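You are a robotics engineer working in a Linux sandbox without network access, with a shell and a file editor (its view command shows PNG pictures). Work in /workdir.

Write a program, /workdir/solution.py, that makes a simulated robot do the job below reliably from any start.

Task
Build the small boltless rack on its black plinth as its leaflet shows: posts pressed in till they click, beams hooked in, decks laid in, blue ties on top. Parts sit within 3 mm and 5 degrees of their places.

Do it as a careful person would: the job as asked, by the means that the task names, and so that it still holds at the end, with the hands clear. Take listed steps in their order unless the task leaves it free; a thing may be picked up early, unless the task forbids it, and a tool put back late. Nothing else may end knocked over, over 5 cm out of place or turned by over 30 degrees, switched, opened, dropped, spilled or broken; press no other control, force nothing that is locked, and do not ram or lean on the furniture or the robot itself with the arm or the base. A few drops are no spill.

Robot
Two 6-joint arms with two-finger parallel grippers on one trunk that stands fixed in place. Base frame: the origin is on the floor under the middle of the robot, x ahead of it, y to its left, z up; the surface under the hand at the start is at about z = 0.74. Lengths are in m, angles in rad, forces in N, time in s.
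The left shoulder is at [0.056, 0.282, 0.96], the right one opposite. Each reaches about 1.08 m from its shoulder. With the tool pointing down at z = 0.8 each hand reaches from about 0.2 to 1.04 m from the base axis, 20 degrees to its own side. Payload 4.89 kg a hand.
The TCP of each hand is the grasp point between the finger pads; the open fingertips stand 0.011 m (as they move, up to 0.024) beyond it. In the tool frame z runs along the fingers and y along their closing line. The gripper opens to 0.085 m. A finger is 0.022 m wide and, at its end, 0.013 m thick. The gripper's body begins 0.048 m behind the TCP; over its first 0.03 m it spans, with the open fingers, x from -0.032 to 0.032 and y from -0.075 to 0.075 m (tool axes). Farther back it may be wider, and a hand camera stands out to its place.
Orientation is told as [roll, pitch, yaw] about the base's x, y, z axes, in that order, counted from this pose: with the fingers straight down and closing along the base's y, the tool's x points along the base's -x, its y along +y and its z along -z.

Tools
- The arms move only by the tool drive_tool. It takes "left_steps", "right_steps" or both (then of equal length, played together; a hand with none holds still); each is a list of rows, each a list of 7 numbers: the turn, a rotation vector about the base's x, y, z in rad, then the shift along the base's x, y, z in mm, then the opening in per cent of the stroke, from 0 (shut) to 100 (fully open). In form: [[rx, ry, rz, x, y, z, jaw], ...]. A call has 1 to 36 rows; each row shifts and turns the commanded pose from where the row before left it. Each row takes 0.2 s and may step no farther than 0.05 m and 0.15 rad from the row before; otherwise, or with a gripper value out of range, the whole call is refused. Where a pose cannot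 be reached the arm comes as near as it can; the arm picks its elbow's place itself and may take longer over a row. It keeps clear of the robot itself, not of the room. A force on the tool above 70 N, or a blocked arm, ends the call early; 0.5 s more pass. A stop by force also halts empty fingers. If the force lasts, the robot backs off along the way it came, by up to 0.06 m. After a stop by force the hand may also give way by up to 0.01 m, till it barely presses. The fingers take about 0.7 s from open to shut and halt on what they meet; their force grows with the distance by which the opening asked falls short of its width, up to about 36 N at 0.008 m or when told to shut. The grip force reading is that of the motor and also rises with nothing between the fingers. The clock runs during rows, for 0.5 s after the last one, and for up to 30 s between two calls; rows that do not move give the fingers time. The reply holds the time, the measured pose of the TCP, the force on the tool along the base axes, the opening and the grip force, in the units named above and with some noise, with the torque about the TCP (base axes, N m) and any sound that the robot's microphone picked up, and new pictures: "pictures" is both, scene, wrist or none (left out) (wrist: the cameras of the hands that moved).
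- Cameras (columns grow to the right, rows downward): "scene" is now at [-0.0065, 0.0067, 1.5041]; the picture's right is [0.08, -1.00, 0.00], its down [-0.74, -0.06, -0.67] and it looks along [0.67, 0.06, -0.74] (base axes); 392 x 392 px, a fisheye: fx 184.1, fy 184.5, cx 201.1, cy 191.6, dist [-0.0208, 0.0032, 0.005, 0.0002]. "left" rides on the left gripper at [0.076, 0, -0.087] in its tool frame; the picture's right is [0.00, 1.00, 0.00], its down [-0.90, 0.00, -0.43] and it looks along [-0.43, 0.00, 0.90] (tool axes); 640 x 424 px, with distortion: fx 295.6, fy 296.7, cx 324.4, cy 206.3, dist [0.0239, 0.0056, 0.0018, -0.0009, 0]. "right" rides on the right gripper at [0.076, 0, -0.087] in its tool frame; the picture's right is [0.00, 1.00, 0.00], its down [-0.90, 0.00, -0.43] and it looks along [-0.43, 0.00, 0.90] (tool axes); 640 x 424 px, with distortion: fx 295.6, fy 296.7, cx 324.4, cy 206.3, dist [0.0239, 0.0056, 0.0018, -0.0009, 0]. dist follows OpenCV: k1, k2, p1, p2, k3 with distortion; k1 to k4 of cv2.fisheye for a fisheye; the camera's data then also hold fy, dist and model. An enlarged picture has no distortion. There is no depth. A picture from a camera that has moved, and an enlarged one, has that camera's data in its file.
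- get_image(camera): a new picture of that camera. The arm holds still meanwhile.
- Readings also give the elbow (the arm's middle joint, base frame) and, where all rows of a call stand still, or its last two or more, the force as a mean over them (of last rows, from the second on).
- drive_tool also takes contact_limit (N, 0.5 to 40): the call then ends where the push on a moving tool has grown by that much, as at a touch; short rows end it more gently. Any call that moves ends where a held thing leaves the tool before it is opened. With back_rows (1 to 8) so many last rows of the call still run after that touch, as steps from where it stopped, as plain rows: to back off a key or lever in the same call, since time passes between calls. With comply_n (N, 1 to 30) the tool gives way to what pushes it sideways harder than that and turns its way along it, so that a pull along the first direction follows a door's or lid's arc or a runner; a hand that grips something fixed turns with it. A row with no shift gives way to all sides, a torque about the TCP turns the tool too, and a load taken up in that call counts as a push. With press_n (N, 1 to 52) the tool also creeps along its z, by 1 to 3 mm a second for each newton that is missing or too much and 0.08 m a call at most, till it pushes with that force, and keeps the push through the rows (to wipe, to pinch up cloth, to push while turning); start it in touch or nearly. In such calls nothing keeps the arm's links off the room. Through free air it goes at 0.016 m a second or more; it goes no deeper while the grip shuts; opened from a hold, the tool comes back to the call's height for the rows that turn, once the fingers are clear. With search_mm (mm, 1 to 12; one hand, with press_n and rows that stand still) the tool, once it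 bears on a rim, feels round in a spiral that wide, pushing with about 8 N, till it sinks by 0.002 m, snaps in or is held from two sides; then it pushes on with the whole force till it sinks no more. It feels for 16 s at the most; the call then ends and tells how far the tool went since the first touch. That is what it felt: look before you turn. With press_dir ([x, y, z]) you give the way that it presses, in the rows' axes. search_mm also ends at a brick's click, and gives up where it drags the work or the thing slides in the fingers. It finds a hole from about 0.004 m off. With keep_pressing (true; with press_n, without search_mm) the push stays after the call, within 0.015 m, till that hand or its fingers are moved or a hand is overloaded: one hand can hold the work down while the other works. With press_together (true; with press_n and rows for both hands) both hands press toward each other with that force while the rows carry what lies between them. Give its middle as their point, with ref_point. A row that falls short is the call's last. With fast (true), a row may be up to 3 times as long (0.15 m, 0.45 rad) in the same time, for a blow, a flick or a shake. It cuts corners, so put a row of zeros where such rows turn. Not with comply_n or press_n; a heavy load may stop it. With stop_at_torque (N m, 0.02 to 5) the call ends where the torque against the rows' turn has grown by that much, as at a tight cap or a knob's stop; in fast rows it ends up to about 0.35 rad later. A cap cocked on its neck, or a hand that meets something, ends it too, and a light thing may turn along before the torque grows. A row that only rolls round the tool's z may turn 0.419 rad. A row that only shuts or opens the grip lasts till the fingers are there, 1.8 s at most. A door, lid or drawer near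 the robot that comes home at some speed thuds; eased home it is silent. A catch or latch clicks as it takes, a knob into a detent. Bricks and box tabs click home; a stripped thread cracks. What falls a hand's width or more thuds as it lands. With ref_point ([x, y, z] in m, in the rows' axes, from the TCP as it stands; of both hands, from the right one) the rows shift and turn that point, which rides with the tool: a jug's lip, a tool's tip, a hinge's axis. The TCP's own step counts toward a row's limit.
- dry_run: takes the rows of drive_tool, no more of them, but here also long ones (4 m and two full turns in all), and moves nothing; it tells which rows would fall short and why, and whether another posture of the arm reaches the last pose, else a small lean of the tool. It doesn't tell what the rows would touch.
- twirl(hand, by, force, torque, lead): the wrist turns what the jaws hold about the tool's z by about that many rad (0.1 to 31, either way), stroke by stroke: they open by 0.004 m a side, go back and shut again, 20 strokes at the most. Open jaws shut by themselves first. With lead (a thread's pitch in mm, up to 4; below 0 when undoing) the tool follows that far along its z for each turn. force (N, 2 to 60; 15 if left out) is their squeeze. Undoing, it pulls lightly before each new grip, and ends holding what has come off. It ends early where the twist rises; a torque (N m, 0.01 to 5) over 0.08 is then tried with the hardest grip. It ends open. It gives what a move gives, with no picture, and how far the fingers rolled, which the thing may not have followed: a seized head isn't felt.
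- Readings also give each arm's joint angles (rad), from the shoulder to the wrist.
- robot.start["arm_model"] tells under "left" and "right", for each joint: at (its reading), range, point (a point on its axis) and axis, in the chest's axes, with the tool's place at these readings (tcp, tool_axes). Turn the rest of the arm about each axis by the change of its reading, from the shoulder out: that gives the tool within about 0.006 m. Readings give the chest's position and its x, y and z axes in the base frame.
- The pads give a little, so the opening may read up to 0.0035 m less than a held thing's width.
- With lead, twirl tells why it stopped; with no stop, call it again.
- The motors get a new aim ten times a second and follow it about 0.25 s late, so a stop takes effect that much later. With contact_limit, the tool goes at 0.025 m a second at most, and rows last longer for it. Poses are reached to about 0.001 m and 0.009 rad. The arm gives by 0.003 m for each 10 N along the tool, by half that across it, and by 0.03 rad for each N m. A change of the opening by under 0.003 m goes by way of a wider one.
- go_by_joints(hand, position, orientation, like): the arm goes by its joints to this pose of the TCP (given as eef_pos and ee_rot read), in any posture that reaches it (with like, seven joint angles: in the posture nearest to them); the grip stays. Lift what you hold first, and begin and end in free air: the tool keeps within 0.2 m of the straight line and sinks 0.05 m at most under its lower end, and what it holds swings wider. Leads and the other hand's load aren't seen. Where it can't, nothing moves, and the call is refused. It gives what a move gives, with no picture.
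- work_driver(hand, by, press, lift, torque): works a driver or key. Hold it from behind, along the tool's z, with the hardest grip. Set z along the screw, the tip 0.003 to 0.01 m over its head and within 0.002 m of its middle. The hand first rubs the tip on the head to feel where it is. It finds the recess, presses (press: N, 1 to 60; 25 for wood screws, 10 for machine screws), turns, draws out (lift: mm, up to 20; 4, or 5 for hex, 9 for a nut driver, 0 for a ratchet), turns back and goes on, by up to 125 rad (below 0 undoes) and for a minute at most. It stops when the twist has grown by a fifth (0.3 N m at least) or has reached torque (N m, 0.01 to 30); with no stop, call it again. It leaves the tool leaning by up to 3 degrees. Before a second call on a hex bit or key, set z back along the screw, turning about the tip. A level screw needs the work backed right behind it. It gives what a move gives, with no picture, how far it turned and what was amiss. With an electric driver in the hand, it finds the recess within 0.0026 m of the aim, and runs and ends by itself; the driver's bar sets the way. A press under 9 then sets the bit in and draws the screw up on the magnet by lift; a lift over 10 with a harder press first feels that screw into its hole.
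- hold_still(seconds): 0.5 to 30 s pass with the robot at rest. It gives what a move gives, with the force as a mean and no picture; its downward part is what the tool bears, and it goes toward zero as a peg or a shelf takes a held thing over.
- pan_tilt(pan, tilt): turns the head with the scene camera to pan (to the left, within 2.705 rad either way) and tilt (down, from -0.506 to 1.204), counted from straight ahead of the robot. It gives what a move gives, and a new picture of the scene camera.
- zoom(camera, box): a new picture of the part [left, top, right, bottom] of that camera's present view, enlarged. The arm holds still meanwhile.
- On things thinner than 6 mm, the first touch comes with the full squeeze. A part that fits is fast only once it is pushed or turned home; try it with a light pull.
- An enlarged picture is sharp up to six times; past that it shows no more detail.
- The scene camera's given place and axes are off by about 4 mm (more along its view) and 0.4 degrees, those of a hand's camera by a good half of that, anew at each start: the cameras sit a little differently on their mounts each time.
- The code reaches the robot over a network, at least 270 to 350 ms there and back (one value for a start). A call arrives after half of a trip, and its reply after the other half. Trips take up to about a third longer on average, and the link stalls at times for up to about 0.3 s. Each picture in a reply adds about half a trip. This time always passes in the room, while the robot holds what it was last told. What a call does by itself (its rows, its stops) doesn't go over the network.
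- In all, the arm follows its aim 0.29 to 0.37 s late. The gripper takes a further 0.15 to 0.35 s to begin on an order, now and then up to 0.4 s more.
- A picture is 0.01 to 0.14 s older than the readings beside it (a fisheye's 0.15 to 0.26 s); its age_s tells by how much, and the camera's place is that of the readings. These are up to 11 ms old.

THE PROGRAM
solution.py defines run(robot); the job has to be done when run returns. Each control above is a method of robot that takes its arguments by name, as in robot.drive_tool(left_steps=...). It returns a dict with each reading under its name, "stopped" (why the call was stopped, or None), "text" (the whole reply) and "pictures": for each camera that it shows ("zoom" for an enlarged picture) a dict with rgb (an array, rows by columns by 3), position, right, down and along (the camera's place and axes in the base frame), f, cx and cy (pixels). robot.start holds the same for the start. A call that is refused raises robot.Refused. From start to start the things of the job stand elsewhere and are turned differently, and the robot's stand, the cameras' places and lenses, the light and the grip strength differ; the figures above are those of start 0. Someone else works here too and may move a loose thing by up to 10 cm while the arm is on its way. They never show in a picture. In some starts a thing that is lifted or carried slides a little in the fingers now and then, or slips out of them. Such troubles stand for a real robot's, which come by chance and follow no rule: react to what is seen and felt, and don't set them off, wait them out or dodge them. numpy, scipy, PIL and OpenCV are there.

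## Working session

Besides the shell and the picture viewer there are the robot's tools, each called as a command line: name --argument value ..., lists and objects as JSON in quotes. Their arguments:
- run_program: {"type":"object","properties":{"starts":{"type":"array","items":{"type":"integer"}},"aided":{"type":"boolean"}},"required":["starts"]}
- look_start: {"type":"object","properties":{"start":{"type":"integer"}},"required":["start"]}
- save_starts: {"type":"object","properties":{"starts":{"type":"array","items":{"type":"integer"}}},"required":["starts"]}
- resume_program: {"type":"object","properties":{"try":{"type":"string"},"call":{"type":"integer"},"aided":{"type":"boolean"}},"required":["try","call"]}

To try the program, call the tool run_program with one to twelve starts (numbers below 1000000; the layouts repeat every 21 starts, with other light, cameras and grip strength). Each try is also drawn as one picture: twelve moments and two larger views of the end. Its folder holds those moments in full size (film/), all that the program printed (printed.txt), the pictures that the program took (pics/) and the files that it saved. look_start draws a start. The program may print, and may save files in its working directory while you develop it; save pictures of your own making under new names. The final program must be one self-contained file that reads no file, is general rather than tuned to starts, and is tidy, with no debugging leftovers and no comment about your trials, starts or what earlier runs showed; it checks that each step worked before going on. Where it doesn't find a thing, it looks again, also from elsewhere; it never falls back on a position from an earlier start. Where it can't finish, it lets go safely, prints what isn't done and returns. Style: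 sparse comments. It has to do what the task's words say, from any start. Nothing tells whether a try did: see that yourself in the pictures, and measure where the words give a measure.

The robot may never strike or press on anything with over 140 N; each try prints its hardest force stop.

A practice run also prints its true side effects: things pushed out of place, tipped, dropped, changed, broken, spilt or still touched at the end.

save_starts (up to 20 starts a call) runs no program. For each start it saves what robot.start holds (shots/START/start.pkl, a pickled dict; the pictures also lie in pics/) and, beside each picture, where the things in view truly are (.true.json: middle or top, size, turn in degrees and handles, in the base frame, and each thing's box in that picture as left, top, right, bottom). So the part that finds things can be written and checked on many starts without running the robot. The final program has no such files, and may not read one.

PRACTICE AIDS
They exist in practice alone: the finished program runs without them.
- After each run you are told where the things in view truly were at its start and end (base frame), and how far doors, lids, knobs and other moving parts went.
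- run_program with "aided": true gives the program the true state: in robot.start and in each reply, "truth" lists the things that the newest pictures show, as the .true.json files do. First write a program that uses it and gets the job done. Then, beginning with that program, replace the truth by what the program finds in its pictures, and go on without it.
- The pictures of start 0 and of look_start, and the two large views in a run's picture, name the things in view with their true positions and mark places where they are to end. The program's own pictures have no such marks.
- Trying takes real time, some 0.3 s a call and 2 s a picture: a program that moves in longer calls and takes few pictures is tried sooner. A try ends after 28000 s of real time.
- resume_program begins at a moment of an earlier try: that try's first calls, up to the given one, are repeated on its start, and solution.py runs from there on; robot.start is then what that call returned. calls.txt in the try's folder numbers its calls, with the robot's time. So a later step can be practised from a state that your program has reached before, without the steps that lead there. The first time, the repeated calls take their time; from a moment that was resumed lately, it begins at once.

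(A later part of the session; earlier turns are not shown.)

View /workdir/dev/m.png

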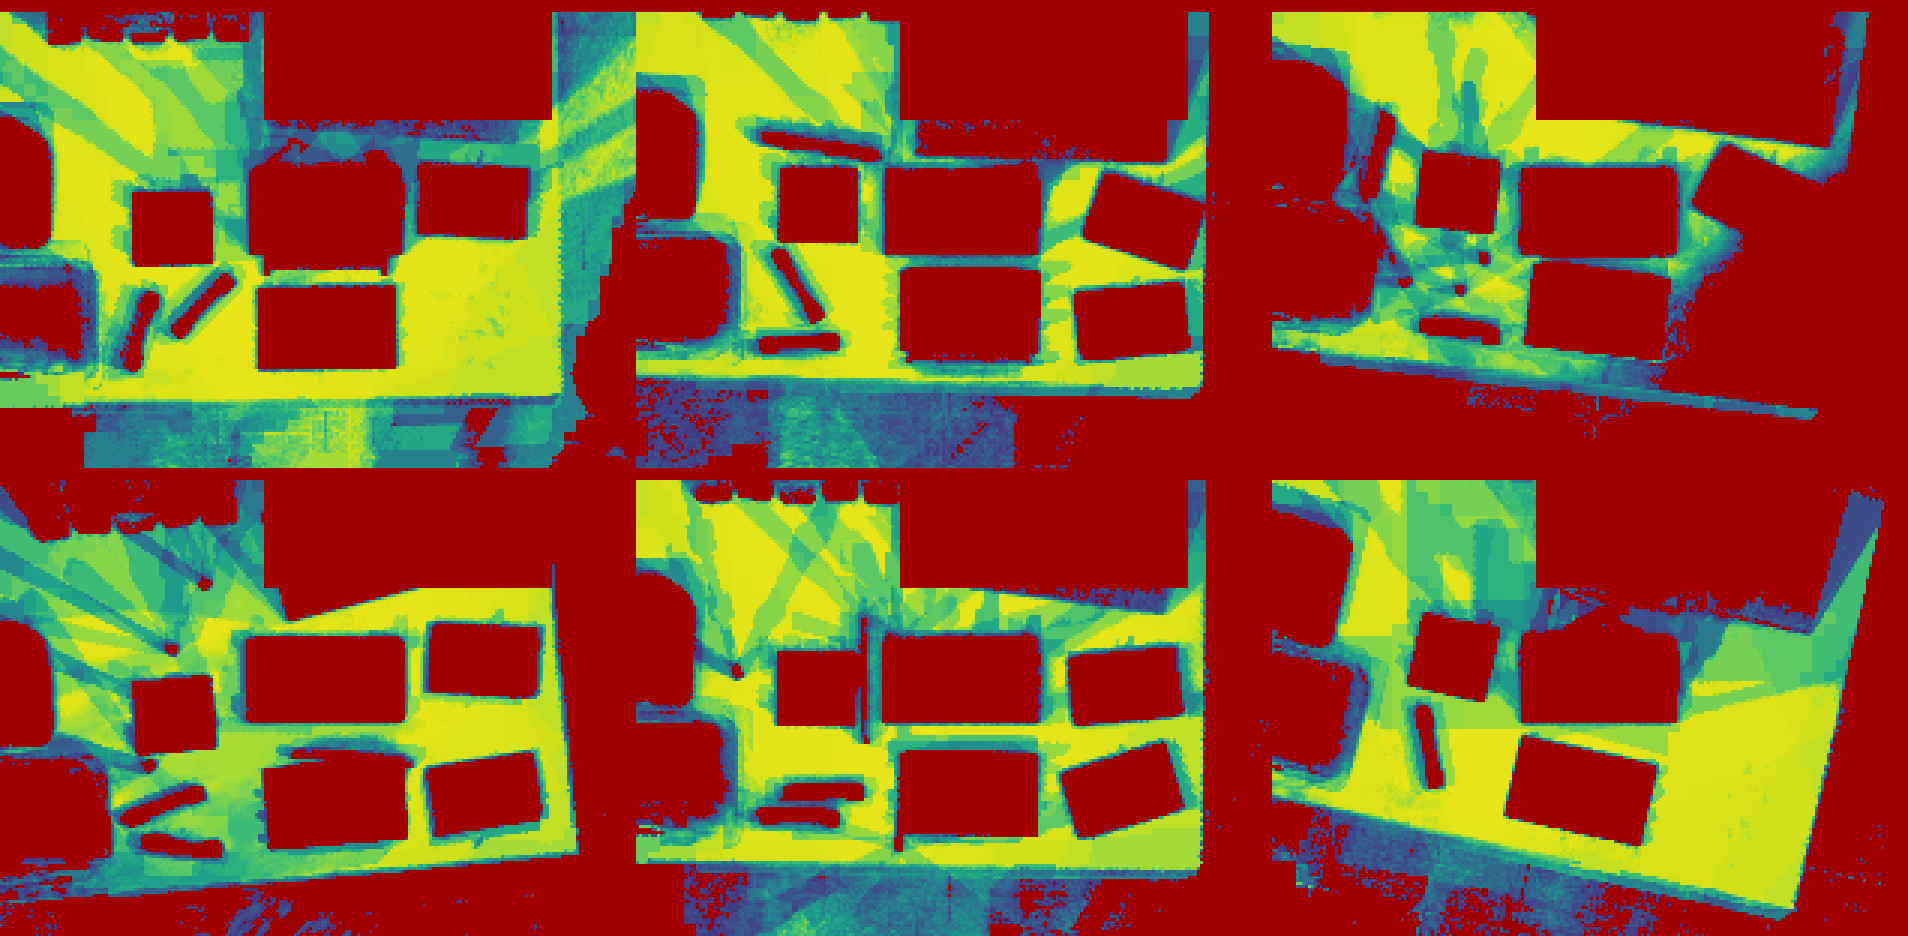

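```bash
cd /workdir && ls && wc -l src/*.py && cat src/70_find.py
```

```text
dev
pics
runs
shots
solution.py
src
start0
   82 src/10_geom.py
   98 src/20_shapes.py
  248 src/30_vision.py
  187 src/40_body.py
  139 src/50_grasps.py
  150 src/60_robot.py
  227 src/70_find.py
   96 src/75_moves.py
  223 src/78_plan.py
  473 src/80_job.py
 1923 total


# ---------------------------------------------------------------- finding the parts

LONG_AXES = {'plinth': X, 'post': Z, 'beam': X, 'deck': X, 'tie': Y}
VOXEL = 5 * MM
LIKELY, SURE = 0.42, 0.6


def grid(*axes):
    return np.stack(np.meshgrid(*axes, indexing='ij'), -1)


def table_tone(views, centre):
    """The warmest of the common pale colours round this spot of the work surface."""
    spots = centre + grid(np.arange(-0.24, 0.24, 0.012), np.arange(-0.24, 0.24, 0.012), [0]).reshape(-1, 3)
    found = []
    for view in views:
        uv, inside = view.project(spots)
        found.append(tones(sample(cv2.blur(view.rgb, (3, 3)), uv[inside & ~view.hidden(spots)])))
    found = np.concatenate(found)
    trials = found[::len(found) // 400 + 1]
    alike = cdist(trials / [1, 1, 8], found / [1, 1, 8]) < 0.03
    coolness = trials[:, 1] - trials[:, 0]
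    counts = alike.sum(1) * ramp(coolness, -0.6, -0.45) * np.exp(-7 * np.maximum(coolness, -0.35))
    return np.median(found[alike[counts.argmax()]], 0)


def rod(axis, middle, length, girths):
    """Points along a slim part, and rows of points beside it and beyond its ends."""
    along, *across = np.roll(np.eye(3), -axis, 0)
    rows = [np.outer(np.linspace(-0.4, 0.4, 5) * length, along) + s * g * a for s in SIGNS for g, a in zip(girths, across)]
    ends = np.outer([-1, -1, 1, 1, 1], along) * (length / 2 + 11)
    return [(middle + p) * MM for p in (np.outer(np.linspace(-0.48, 0.48, 16) * length, along), np.concatenate(rows + [ends]))]


def plate(length, width, height):
    """Points within the rim of a flat part, and rows of points round it."""
    line, half = np.linspace(-0.8, 0.8, 5), np.array([length, width, 0]) / 2
    rim = np.concatenate([np.c_[line, s + 0 * line, 0 * line][:, order] for s in SIGNS for order in ([0, 1, 2], [1, 0, 2])])
    return [(height * Z + p) * MM for p in (np.r_[rim * (half - 6), rim[::2] * half / 2], rim * (half + 7))]


CORES = {'plinth': plate(260, 140, 14), 'deck': plate(180, 114, 10), 'post': rod(2, 102.5 * Z, 205, (22, 22)),
         'beam': rod(0, 20 * Z, 203, (15, 20)), 'tie': rod(1, 14 * Z, 130, (22, 21))}


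class Votes:
    """For each voxel of a block, the share of the views in which it has the colour of each kind of part."""

    def __init__(self, views, corner, size, barred=()):
        cells = grid(*(np.arange(1.5 * VOXEL, s, 4 * VOXEL) for s in size))
        coarse = apply(corner, cells.reshape(-1, 3))
        fine = grid(*[(np.arange(4) - 1.5) * VOXEL] * 3).reshape(-1, 3) @ corner[:3, :3].T
        wanted = distance_to(barred, coarse[:, None], 0) > 0
        total = np.zeros((len(coarse), 64, len(KINDS) + 1), np.float32)
        weight = np.full((len(coarse), 64, 1), 0.3, np.float32)
        for view in views:
            seen = view.project(coarse)[1] & wanted
            seen[seen] = ~view.hidden(coarse[seen])
            uv, inside = view.project(coarse[seen, None] + fine)
            total[seen] += view.likeness(uv) * inside[..., None]
            weight[seen] += inside[..., None]
        votes = (total / weight).reshape(cells.shape[:3] + (4, 4, 4, -1)).transpose(6, 0, 3, 1, 4, 2, 5)
        votes = votes.reshape(-1, *4 * np.array(cells.shape[:3]))
        self.corner, self.table = corner, votes[-1, :, :, 0]
        self.votes = dict(zip(KINDS, votes))

    def score(self, kind, poses):
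        """How well the part's colour fills it, and not its surroundings, in each pose."""
        inner, outer = (ndimage.map_coordinates(self.votes[kind], apply(inverse(self.corner) @ poses, p).T / VOXEL, order=1)
                        for p in CORES[kind])
        sides = (outer ** 2).reshape(-1, 5, len(poses)).mean(1)
        return inner.mean(0) ** 2 - 0.6 * sides.mean(0) - 0.3 * sides.max(0)

    def best_apart(self, kind, poses, count, apart):
        poses = poses[np.argsort(-self.score(kind, poses))[:3000]]
        axes, middles = poses[:, :3, :3] @ LONG_AXES[kind], apply(poses, SHAPES[kind].middle[None])[:, 0]
        kept, left = [], np.ones(len(poses), bool)
        while left.any() and len(kept) < count:
            i = left.argmax()
            kept.append(i)
            away = middles - middles[i]
            away -= 0.8 * np.outer(away @ axes[i], axes[i])
            left &= np.linalg.norm(away, axis=1) + 0.05 * np.linalg.norm(np.cross(axes, axes[i]), axis=1) > apart
        return poses[kept]

    def guesses(self, kind, count, rng, tries=30000):
        """The best poses for a kind of part: drawn at random round the votes, then improved by trial."""
        middle, inner, votes = SHAPES[kind].middle, CORES[kind][0], self.votes[kind] ** 2
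        flat = kind in ('plinth', 'deck')
        chance = np.maximum(votes - (0 if flat else ndimage.uniform_filter(votes, 13)), 0).astype(float) ** 3 + 1e-12
        if kind != 'post':
            chance[:, :, 8:] *= 0.05
        seeds = np.c_[np.unravel_index(rng.choice(chance.size, tries, p=chance.ravel() / chance.sum()), chance.shape)]
        tilts = rng.choice([0, 0, 0, 90, 90, *range(55, 90, 5)], tries) * DEG * (kind == 'post')
        R = turn(np.outer(rng.uniform(0, 2 * np.pi, tries), Z)) @ turn(np.outer(tilts, X))
        poses = pose(apply(self.corner, seeds * VOXEL) - (R @ rng.choice(inner, tries)[..., None])[..., 0], R)
        poses[rng.random(tries) < {'plinth': 1, 'deck': 0.8}.get(kind, 0), 2, 3] = TABLE_Z
        freedom = np.array([0, 0, 1, 1, 1, 0]) if kind == 'plinth' else 1
        for keep, size in zip((200, 160, 120, 80, 80, 60, 60, 40, 40), (1, 1, 1, 0.6, 0.6, 0.4, 0.4, 0.25, 0.15)):
            poses = np.repeat(self.best_apart(kind, poses, keep, 0.012), 40, 0)
            steps = rng.normal(size=(len(poses), 6)) * (rng.random((len(poses), 6)) < 0.5) * freedom * size
            steps[::40] = 0
            axes = poses[:, :3, :3] @ LONG_AXES[kind] * (not flat)
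            spin, shift = (s + k * axes * dot(axes, s)[:, None] for s, k in zip(np.split(steps, 2, 1), (-1, 2.5)))
            R = turn(0.07 * spin) @ poses[:, :3, :3]
            poses = pose(apply(poses, middle[None])[:, 0] + 0.005 * shift - R @ middle, R)
            poses = poses[self.score(kind, poses).reshape(-1, 40).argmax(1) + np.arange(0, len(poses), 40)]
        return self.best_apart(kind, poses, count, 0.02)


def variants(kind, T):
    """The ways a part may lie along the line that its colour fills."""
    core = CORES[kind][0].mean(0)
    along = T[:3, :3] @ LONG_AXES[kind]
    if kind == 'deck':
        return []
    if kind == 'post' and abs(along[2]) > 0.9:
        foot = apply(T, core) - core
        foot[2] = np.clip(foot[2], TABLE_Z, TABLE_Z + 18 * MM)
        return [flat_pose(*foot, heading(T[:, 0]) + yaw * DEG) for yaw in range(0, 180, 30)]
    aside = unit(np.cross(Z, along))
    up = np.cross(along, aside)
    lying = {'post': [np.c_[aside, up, along], np.c_[-aside, up, -along]], 'beam': [np.c_[along, aside, up]],
             'tie': [np.c_[-aside, along, up]]}[kind]
    rolls = np.arange(4) * (45 if kind == 'post' else 90) * DEG
    return [pose(apply(T, core) - R @ core, R) for R in (turn(along * roll) @ R for R in lying for roll in rolls)]


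def levelled(part):
    """Takes out a tilt that is only noise; tells whether the part stands level."""
    tilt = np.cross(part.pose[:3, 2], Z)
    stands = part.pose[2, 2] > np.cos((2.5 if part.kind in ('post', 'deck') else 12) * DEG) and abs(part.pose[2, 0]) < 0.04
    if stands:
        part.pose = turned(part.pose, unit(tilt) * np.arcsin(np.linalg.norm(tilt)), part.middle)
    return stands


def best_fit(kind, poses, views, reaches, freedom, others):
    """Fits the edges from each of these poses; gives the part that the views bear out best."""
    tried = [Part(kind, T) for T in poses]
    for part in tried:
        fit([part], views, reaches, freedom, others)
    solids = [p.solid for p in others]
    sunk = distance_to(solids, apply(np.array([p.pose for p in tried]), SHAPES[kind].points), 0) < -3 * MM
    scores = [edge_support(p, views, others)[0] + 0.1 * (p.pose[2, 2] > 0.99) for p in tried]
    return tried[np.argmax(scores - 0.1 * sunk)]


def resting(part):
    return on_table(part) if part.kind == 'plinth' else level(part) if levelled(part) else free(part)


def pin_down(guess, views, others, stages=((9, 6, 4), (6, 4, 3), (5, 4, 3, 2))):
    """The exact pose of a part that is known roughly."""
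    kind, T, others = guess.kind, guess.pose, [p for p in others if p is not guess]
    views = [v for v in views if v.project(apply(T, CORES[kind][0]))[1].mean() > 0.2]
    for reaches in stages:
        along = T[:3, :3] @ LONG_AXES[kind]
        poses = [shifted(T, s * 9 * MM * along) for s in (0, -1, 1)] + variants(kind, T)
        T = best_fit(kind, poses, views, reaches, resting, others).pose
    return Part(kind, min((T, T @ HALF_TURN), key=lambda twin: gap(twin, guess.pose)[1]))


def contrast(part, views, others):
    """How much more the part has its colour than what is seen on either side of it."""
    inner, found = apply(part.pose, CORES[part.kind][0]), [np.zeros(12)]
    for view in views:
        aside = unit(np.cross(part.pose[:3, :3] @ LONG_AXES[part.kind], inner - view.pose[:3, 3]))
        uv, inside = view.project(inner + np.multiply.outer([0, -1, 1], aside * (0.125 if part.kind == 'deck' else 0.021)))
        likeness = view.likeness(uv)[..., KINDS.index(part.kind)]
        found.append((likeness[0] - 0.8 * likeness[1:].max(0))[inside.all(0) & ~view.hidden(inner, others)])
    return np.concatenate(found).mean()


def merit(part, views, others):
    others = [p for p in others if p is not part]
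    return edge_support(part, views, others)[0] + 0.4 * min(contrast(part, views, others), 0.5)


def overlap(part, others):
    inner = apply(part.pose, CORES[part.kind][0])
    return np.mean(distance_to([p.solid for p in others], inner[:, None], 0) < 3 * MM) > 0.36


def find_plinth(views, rng):
    votes = Votes(views, pose((0.42, -0.55, TABLE_Z + 9 * MM)), (0.8, 1.05, 0.02))
    T = votes.guesses('plinth', 1, rng)
    if votes.score('plinth', T)[0] < 0.3:
        return None
    return Part('plinth', T[0] @ (HALF_TURN if T[0, 0, 1] < 0 else np.eye(4)))


def best_parts(merits, least, count, others):
    """Up to so many of the parts with more than the least merit, none of them in another's place."""
    chosen = []
    for part in sorted(merits, key=merits.get, reverse=True):
        if merits[part] > least and len(chosen) < count and not overlap(part, others + chosen):
            chosen.append(part)
    return chosen


def find_parts(views, votes, fixed, earlier, wanted, rng):
    """Looks for the wanted parts: first where they were seen earlier, then anywhere."""
    merits = {}
    for part in earlier:
        fit([part], views, (4, 3, 2), resting, fixed + earlier)
        merits[part] = merit(part, views, fixed + earlier) if edge_support(part, views, fixed + earlier)[1] > 60 else 0.5
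    found = best_parts(merits, SURE, len(earlier), fixed)
    for kind in ('deck', 'beam', 'tie', 'post'):
        found = [p for p in found if p.kind != kind]
        rivals, others = {p: m for p, m in merits.items() if p.kind == kind}, fixed + found
        sure, guesses = best_parts(rivals, SURE, wanted[kind], others), []
        for turn_number in range(27):
            if len(sure) == wanted[kind]:
                break
            if turn_number % 9 == 0:
                guesses = [Part(kind, T) for T in votes.guesses(kind, 30, rng)]
                guesses.sort(key=lambda p: contrast(p, views, others) + votes.score(kind, p.pose[None])[0])
            guesses = [guess for guess in guesses if not overlap(guess, others + sure)]
            if guesses:
                part = pin_down(guesses.pop(), views, others + sure)
                rivals[part] = merit(part, views, others + sure)
                sure = best_parts(rivals, SURE, wanted[kind], others)
        found += best_parts(rivals, LIKELY, wanted[kind], others)
    return found
```

```bash
cd /workdir && cat src/78_plan.py
```

```text
# ---------------------------------------------------------------- choosing what to move

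Transfer = namedtuple('Transfer', 'cost arm part grasp width way_out way_in slot taker', defaults=(None, None))
STEPS = rack_steps()
SLOTS = [slot for step in STEPS for slot in step]
HOPELESS = 25
MEETING_POINT = np.array([0.55, 0, 1.07])


def blocked(kind, poses, solids):
    """Whether a part would run into one of the solids along these poses."""
    poses = np.concatenate([between(A, B, 8 * MM) for A, B in zip(poses, poses[1:])])
    return distance_to(solids, apply(poses, CORES[kind][0]), 0).min() < 2 * MM


def hindmost(slots):
    return [s for s in slots if not any(other.behind(s) for other in slots)]


def resting_poses(kind):
    """The ways a part can lie on a level surface, with its middle over the origin."""
    rolls = [turn(LONG_AXES[kind] * quarter * 90 * DEG) for quarter in {'deck': [0], 'beam': [0, 1, 3]}.get(kind, range(4))]
    turns = [np.eye(3)] + [turn(90 * DEG * X) @ R for R in rolls[::2]] if kind == 'post' else rolls
    shape = SHAPES[kind]
    return np.array([pose(-(R @ shape.middle) * [1, 1, 0] - Z * (shape.points @ R[2]).min(), R) for R in turns])


class Planner(Worker):
    def rates(self, part, ways, built, loose):
        """For each arm, the costs and ways of all grasps at one end of a transfer."""
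        others = [p.solid for p in loose if p is not part]
        ways = [way._replace(cost=way.cost + HOPELESS * blocked(part.kind, way.poses, others)) for way in ways]
        return [best_rates(arm.side, GRASPS[part.kind], ways, self.rack_solids(built) + others, self.zones)
                for arm in self.rig.arms]

    def cheapest(self, part, picks, places, slot=None):
        grasps = GRASPS[part.kind]
        costs = np.array([pick[0] + place[0] for pick, place in zip(picks, places)]) + grasps.costs + part.shunned
        a, i = np.unravel_index(costs.argmin(), costs.shape)
        return Transfer(min(costs[a, i], HOPELESS), self.rig.arms[a], part, grasps.poses[i], grasps.widths[i],
                        picks[a][1][i], places[a][1][i], slot)

    def pick_cost(self, part, built, loose):
        rates = self.rates(part, ways_out(part), built, loose)
        return min(HOPELESS, *(np.min(costs + GRASPS[part.kind].costs + part.shunned) for costs, _ in rates))

    def open_slots(self, kind):
        return [s for s in SLOTS if s.kind == kind and s not in self.built]

    def state_before(self, slot):
        """What will be built, and what of other kinds will still lie about, when it is this slot's turn."""
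        earlier = SLOTS[:SLOTS.index(slot)]
        later_kinds = {s.kind for s in SLOTS if s not in earlier} - {slot.kind}
        return {*self.built, *earlier}, [p for p in self.loose if p.kind in later_kinds]

    def later_costs(self, parts, slots):
        """What it will cost to bring each of the parts to each of the slots."""
        costs = np.zeros((len(parts), len(slots)))
        for j, slot in enumerate(slots if len(parts) > 1 else ()):
            state = self.state_before(slot)
            places = self.rates(parts[0], ways_in(slot, self.rack.pose), *state)
            for i, part in enumerate(parts):
                costs[i, j] = self.cheapest(part, self.rates(part, ways_out(part), *state), places).cost
        return costs

    def at_risk(self, step):
        """Parts of other kinds that this step would put out of reach."""
        near = [p for p in self.loose if p.kind != step[0].kind and np.linalg.norm(p.middle - self.rack.middle) < 0.33]
        after = [self.pick_cost(p, self.built + step, []) for p in near]
        return [p for p, cost in zip(near, after) if cost > 10 and cost > self.pick_cost(p, self.built, []) + 4]

    def hindrance(self, risky, built, loose):
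        return sum(self.pick_cost(p, self.built + built, loose) - self.pick_cost(p, self.built, []) for p in risky)

    def cost_without(self, blocker, transfer):
        part, loose = transfer.part, [p for p in self.loose if p is not blocker]
        ends = ways_out(part), ways_in(transfer.slot, self.rack.pose)
        return self.cheapest(part, *(self.rates(part, ways, self.built, loose) for ways in ends)).cost

    def next_transfer(self, step):
        """The best move for the open slots of a step, bearing in mind the parts that come after."""
        parts, slots = [p for p in self.loose if p.kind == step[0].kind], self.open_slots(step[0].kind)
        if not parts:
            raise Trouble(f'no loose {step[0].kind} is to be seen')
        later, risky, options = self.later_costs(parts, slots), self.at_risk(step), []
        harm = {s: self.hindrance(risky, [s], []) for s in hindmost(step)}
        for i, part in enumerate(parts):
            picks = self.rates(part, ways_out(part), self.built, self.loose)
            relief = self.hindrance(risky, [], [part])
            for slot in harm:
                places = self.rates(part, ways_in(slot, self.rack.pose), self.built, self.loose)
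                transfer = self.cheapest(part, picks, places, slot)
                rest = np.delete(np.delete(later, i, 0), slots.index(slot), 1)
                total = 0.9 * transfer.cost + rest[linear_sum_assignment(rest)].sum() + harm[slot] - relief
                options.append((total + 999 * (transfer.cost == HOPELESS), transfer))
        transfer = min(options, key=lambda option: option[0])[1]
        first = [(p, HOPELESS) for p in risky if harm[transfer.slot] > 2 or len(step) == 1]
        first += [(p, cost - 2) for p, cost in [*zip(parts, later.min(1)), (transfer.part, transfer.cost)] if cost > 12]
        if transfer.cost == HOPELESS:
            ends = [transfer.part.middle, (self.rack.pose @ transfer.slot.pose)[:3, 3]]
            near = sorted(self.loose, key=lambda p: cdist([p.middle], ends).min())[:5]
            first += [(p, HOPELESS) for p in near if self.cost_without(p, transfer) < HOPELESS]
        for part, least in first:
            if self.pick_cost(part, self.built, self.loose) > 14:
                detour = self.drag(part)
            else:
                detour = self.detour(part, least, part in parts) or least > 20 and self.handover(part, hindmost(step))
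            if detour:
                return detour
        if transfer.cost == HOPELESS:
            raise Trouble(f'no way to bring a {transfer.slot.kind} to its place')
        return transfer

    def free_spots(self, part, rests, briefly):
        """Poses in which the part can rest on bare table, the handiest first; for a short while also on the plinth."""
        count, corner, shape = 6000, self.votes.corner, part.shape
        room = ndimage.distance_transform_edt(self.votes.table > 0.55) * VOXEL
        places = apply(corner, self.rng.random((count, 3)) * [*room.shape, 0] * VOXEL) * [1, 1, 0] + TABLE_Z * Z
        on_plinth = np.arange(count) < 40 * briefly
        places[on_plinth] = apply(self.rack.pose, self.rng.uniform(-1, 1, (on_plinth.sum(), 3)) * [0.03, 0.02, 0] + PLINTH_TOP * MM * Z)
        poses = pose(places, turn(np.outer(self.rng.uniform(0, 2 * np.pi, count), Z))) @ self.rng.choice(rests, count)
        under = apply(inverse(corner) @ poses, shape.points[::9]).T[:2] / VOXEL
        poses = poses[on_plinth | (ndimage.map_coordinates(room, under, order=1).min(0) > 0.009)]
        solids = self.rack_solids(self.built) + [p.solid for p in self.loose if p is not part]
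        poses = poses[distance_to(solids, apply(shifted(poses, 8 * MM * Z), shape.points[::3]), 0) > 7 * MM]
        return poses[np.argsort(poses[:, 0, 3] - 20 * poses[:, 2, 3] + self.rng.uniform(0, 0.3, len(poses)))]

    def detour(self, part, least, briefly):
        """A transfer to a free spot from which the part can be built in, if that costs less than the given least."""
        picks, best = self.rates(part, ways_out(part), self.built, self.loose), None
        states = [(self.state_before(s), s) for s in self.open_slots(part.kind)]
        onward = [(state, self.rates(part, ways_in(slot, self.rack.pose), *state)) for state, slot in states]
        rests = resting_poses(part.kind)
        for T in self.free_spots(part, rests[1:] if part.kind == 'post' else rests[:1], briefly)[:70]:
            ways = [Way([T, shifted(T, LIFT * Z)])]
            transfer = self.cheapest(part, picks, self.rates(part, ways, self.built, self.loose))
            if transfer.cost < least:
                cost = transfer.cost + min(self.cheapest(Part(part.kind, T), self.rates(part, ways, *state), places).cost
                                           for state, places in onward)
                if cost < least:
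                    best, least = transfer, cost
        return best

    def meetings(self, part, arms, costs, count=4000):
        """Pairs of grasps, each with a pose in free air where both arms reach the part so; the cheapest first."""
        poses = GRASPS[part.kind].poses
        chosen = [self.rng.choice(len(c), count, p=np.exp(-c) / np.exp(-c).sum()) for c in costs]
        between_hands = unit(sum(poses[i, :3, 2] for i in chosen))
        R = turn(unit(np.cross(between_hands, -Z)) * np.arccos(-between_hands[:, 2:]))
        R = turn(self.rng.normal(0, 0.25, (count, 3))) @ turn(np.outer(self.rng.uniform(0, 2 * np.pi, count), Z)) @ R
        T = pose(self.rng.normal(MEETING_POINT, 0.03, (count, 3)) - R @ part.shape.middle, R)
        fine = [(linkage(arm.side, G)[0] > 0.04) & (G[:, 1, 2] * arm.side < -0.3)
                for arm, G in zip(arms, (T @ poses[i] for i in chosen))]
        total = np.where(np.all(fine, 0), sum(c[i] for c, i in zip(costs, chosen)), np.inf)
        return [(total[k], T[k], [i[k] for i in chosen]) for k in np.argsort(total)[:250] if total[k] < HOPELESS]

    def handover(self, part, slots):
        """A transfer that ends in free air, where the other hand takes the part by a grasp that serves better."""
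        grasps, options = GRASPS[part.kind], []
        picks = self.rates(part, ways_out(part), self.built, self.loose)
        places = [self.rates(part, ways_in(s, self.rack.pose), self.built, self.loose) for s in slots if s.kind == part.kind]
        put_down = np.where(grasps.poses[:, 2, 2] < -0.8, 6, np.inf)
        solids = self.rack_solids(self.built) + [p.solid for p in self.loose if p is not part]
        for a in (0, 1):
            arms = self.rig.arms[a], self.rig.arms[1 - a]
            costs = grasps.costs + [picks[a][0] + part.shunned, np.min([put_down] + [p[1 - a][0] for p in places], 0)]
            for cost, T, (i, j) in self.meetings(part, arms, costs) if costs[0].min() < HOPELESS else ():
                holds = [(arm, grasps.poses[k], grasps.widths[k]) for arm, k in zip(arms, (i, j))]
                for (arm, G, width), (other, H, other_width) in (holds, holds[::-1]):
                    balls = Body(other.side, other_width).balls(T @ H) * [1, 1, 1, 1.3] + [0, 0, 0, 6 * MM]
                    cost += rate(arm.side, one_grasp(G, width), Way([T]), solids + [balls], self.zones)[0]
                taker = Transfer(0, arms[1], part, *holds[1][1:], None, None)
                options.append(Transfer(cost, arms[0], part, *holds[0][1:], picks[a][1][i], Way([T]), None, taker))
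        return min((t for t in options if t.cost < HOPELESS), key=lambda t: t.cost, default=None)

    def drag(self, part):
        """A pull over the table, with the shut fingertips, that brings a part to where it can be gripped."""
        others = self.rack_solids(self.built) + [p.solid for p in self.loose if p is not part]
        line, along = apply(part.pose, CORES[part.kind][0]), heading(part.pose[:3, :3] @ LONG_AXES[part.kind])
        bare, options = self.votes.bare.astype(float), []
        for angle, length in itertools.product(np.arange(0, 360, 30) * DEG, (0.02, 0.04, 0.07, 0.11, 0.16)):
            shift = length * turn((along + angle) * Z)[:, 0]
            swept = line + np.linspace(0, 1, 9)[:, None, None] * shift
            fresh = swept[part.shape.distance(apply(inverse(part.pose), swept)) > 12 * MM]
            under = ndimage.map_coordinates(bare, apply(inverse(self.votes.corner), fresh).T[:2] / VOXEL, order=1)
            if distance_to(others, swept, 0).min() > min(distance_to(others, line, 0), 8 * MM) - 2 * MM:
                moved = Part(part.kind, shifted(part.pose, shift))
                rest = [p for p in self.loose if p is not part]
                options.append((self.pick_cost(moved, self.built, rest) + 15 * length + 12 * (1 - under).mean(), shift))
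        fingertips, best = pushers(0 * Z), None
        for (cost, shift), point in itertools.product(sorted(options, key=lambda option: option[0])[:6], line[1::2]):
            top = next(p for p in point + np.outer(np.arange(0, 0.1, MM), Z)
                       if part.shape.distance(apply(inverse(part.pose), p)) > 0)
            course = [flat_pose(*(top + share * shift), along) for share in np.linspace(0, 1, 6)]
            for arm in self.rig.arms:
                costs = sum(rate(arm.side, fingertips, Way(poses, 0, 0), others, self.zones) for poses in (course, course[::-1]))
                total = cost + costs.min() / 2 + 25 * np.linalg.norm(point - part.middle - 0.02 * unit(shift))
                if total < (best.cost if best else HOPELESS):
                    touch = inverse(part.pose) @ course[0] @ fingertips.poses[costs.argmin()]
                    best = Transfer(total, arm, part, touch, 0, None, Way([shifted(part.pose, shift)]))
        return best

    def rate_held(self, arm, way):
        return rate(arm.side, one_grasp(inverse(arm.held), arm.width), way, self.solids(arm)[:-1], self.zones)[0] + way.cost

    def onward(self, arm, slots):
        """Where the load can go as it is held: into one of these slots, or else onto a free spot."""
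        part = arm.load
        options = [(way, slot) for slot in slots if slot.kind == part.kind for way in ways_in(slot, self.rack.pose)]
        options += [(Way([T, shifted(T, LIFT * Z)], 8 + 3 * T[0, 3]), None)
                    for T in self.free_spots(part, resting_poses(part.kind), len(options) > 0)[:300]]
        costs = [self.rate_held(arm, way) for way, _ in options]
        if not np.isfinite(costs).any():
            raise Trouble(f'no place to put the {part.kind} down')
        return Transfer(min(costs), arm, part, inverse(arm.held), arm.width, None, *options[np.argmin(costs)])

    def shun(self, transfer):
        """Makes the grasps that are like this one dearer."""
        moves = inverse(transfer.grasp) @ GRASPS[transfer.part.kind].poses
        alike = (moves[:, 0, 0] > 0.95) & (moves[:, 1, 1] > 0.95) & (np.linalg.norm(moves[:, :3, 3], axis=1) < 0.02)
        transfer.part.shunned = transfer.part.shunned + 2.5 * alike
```

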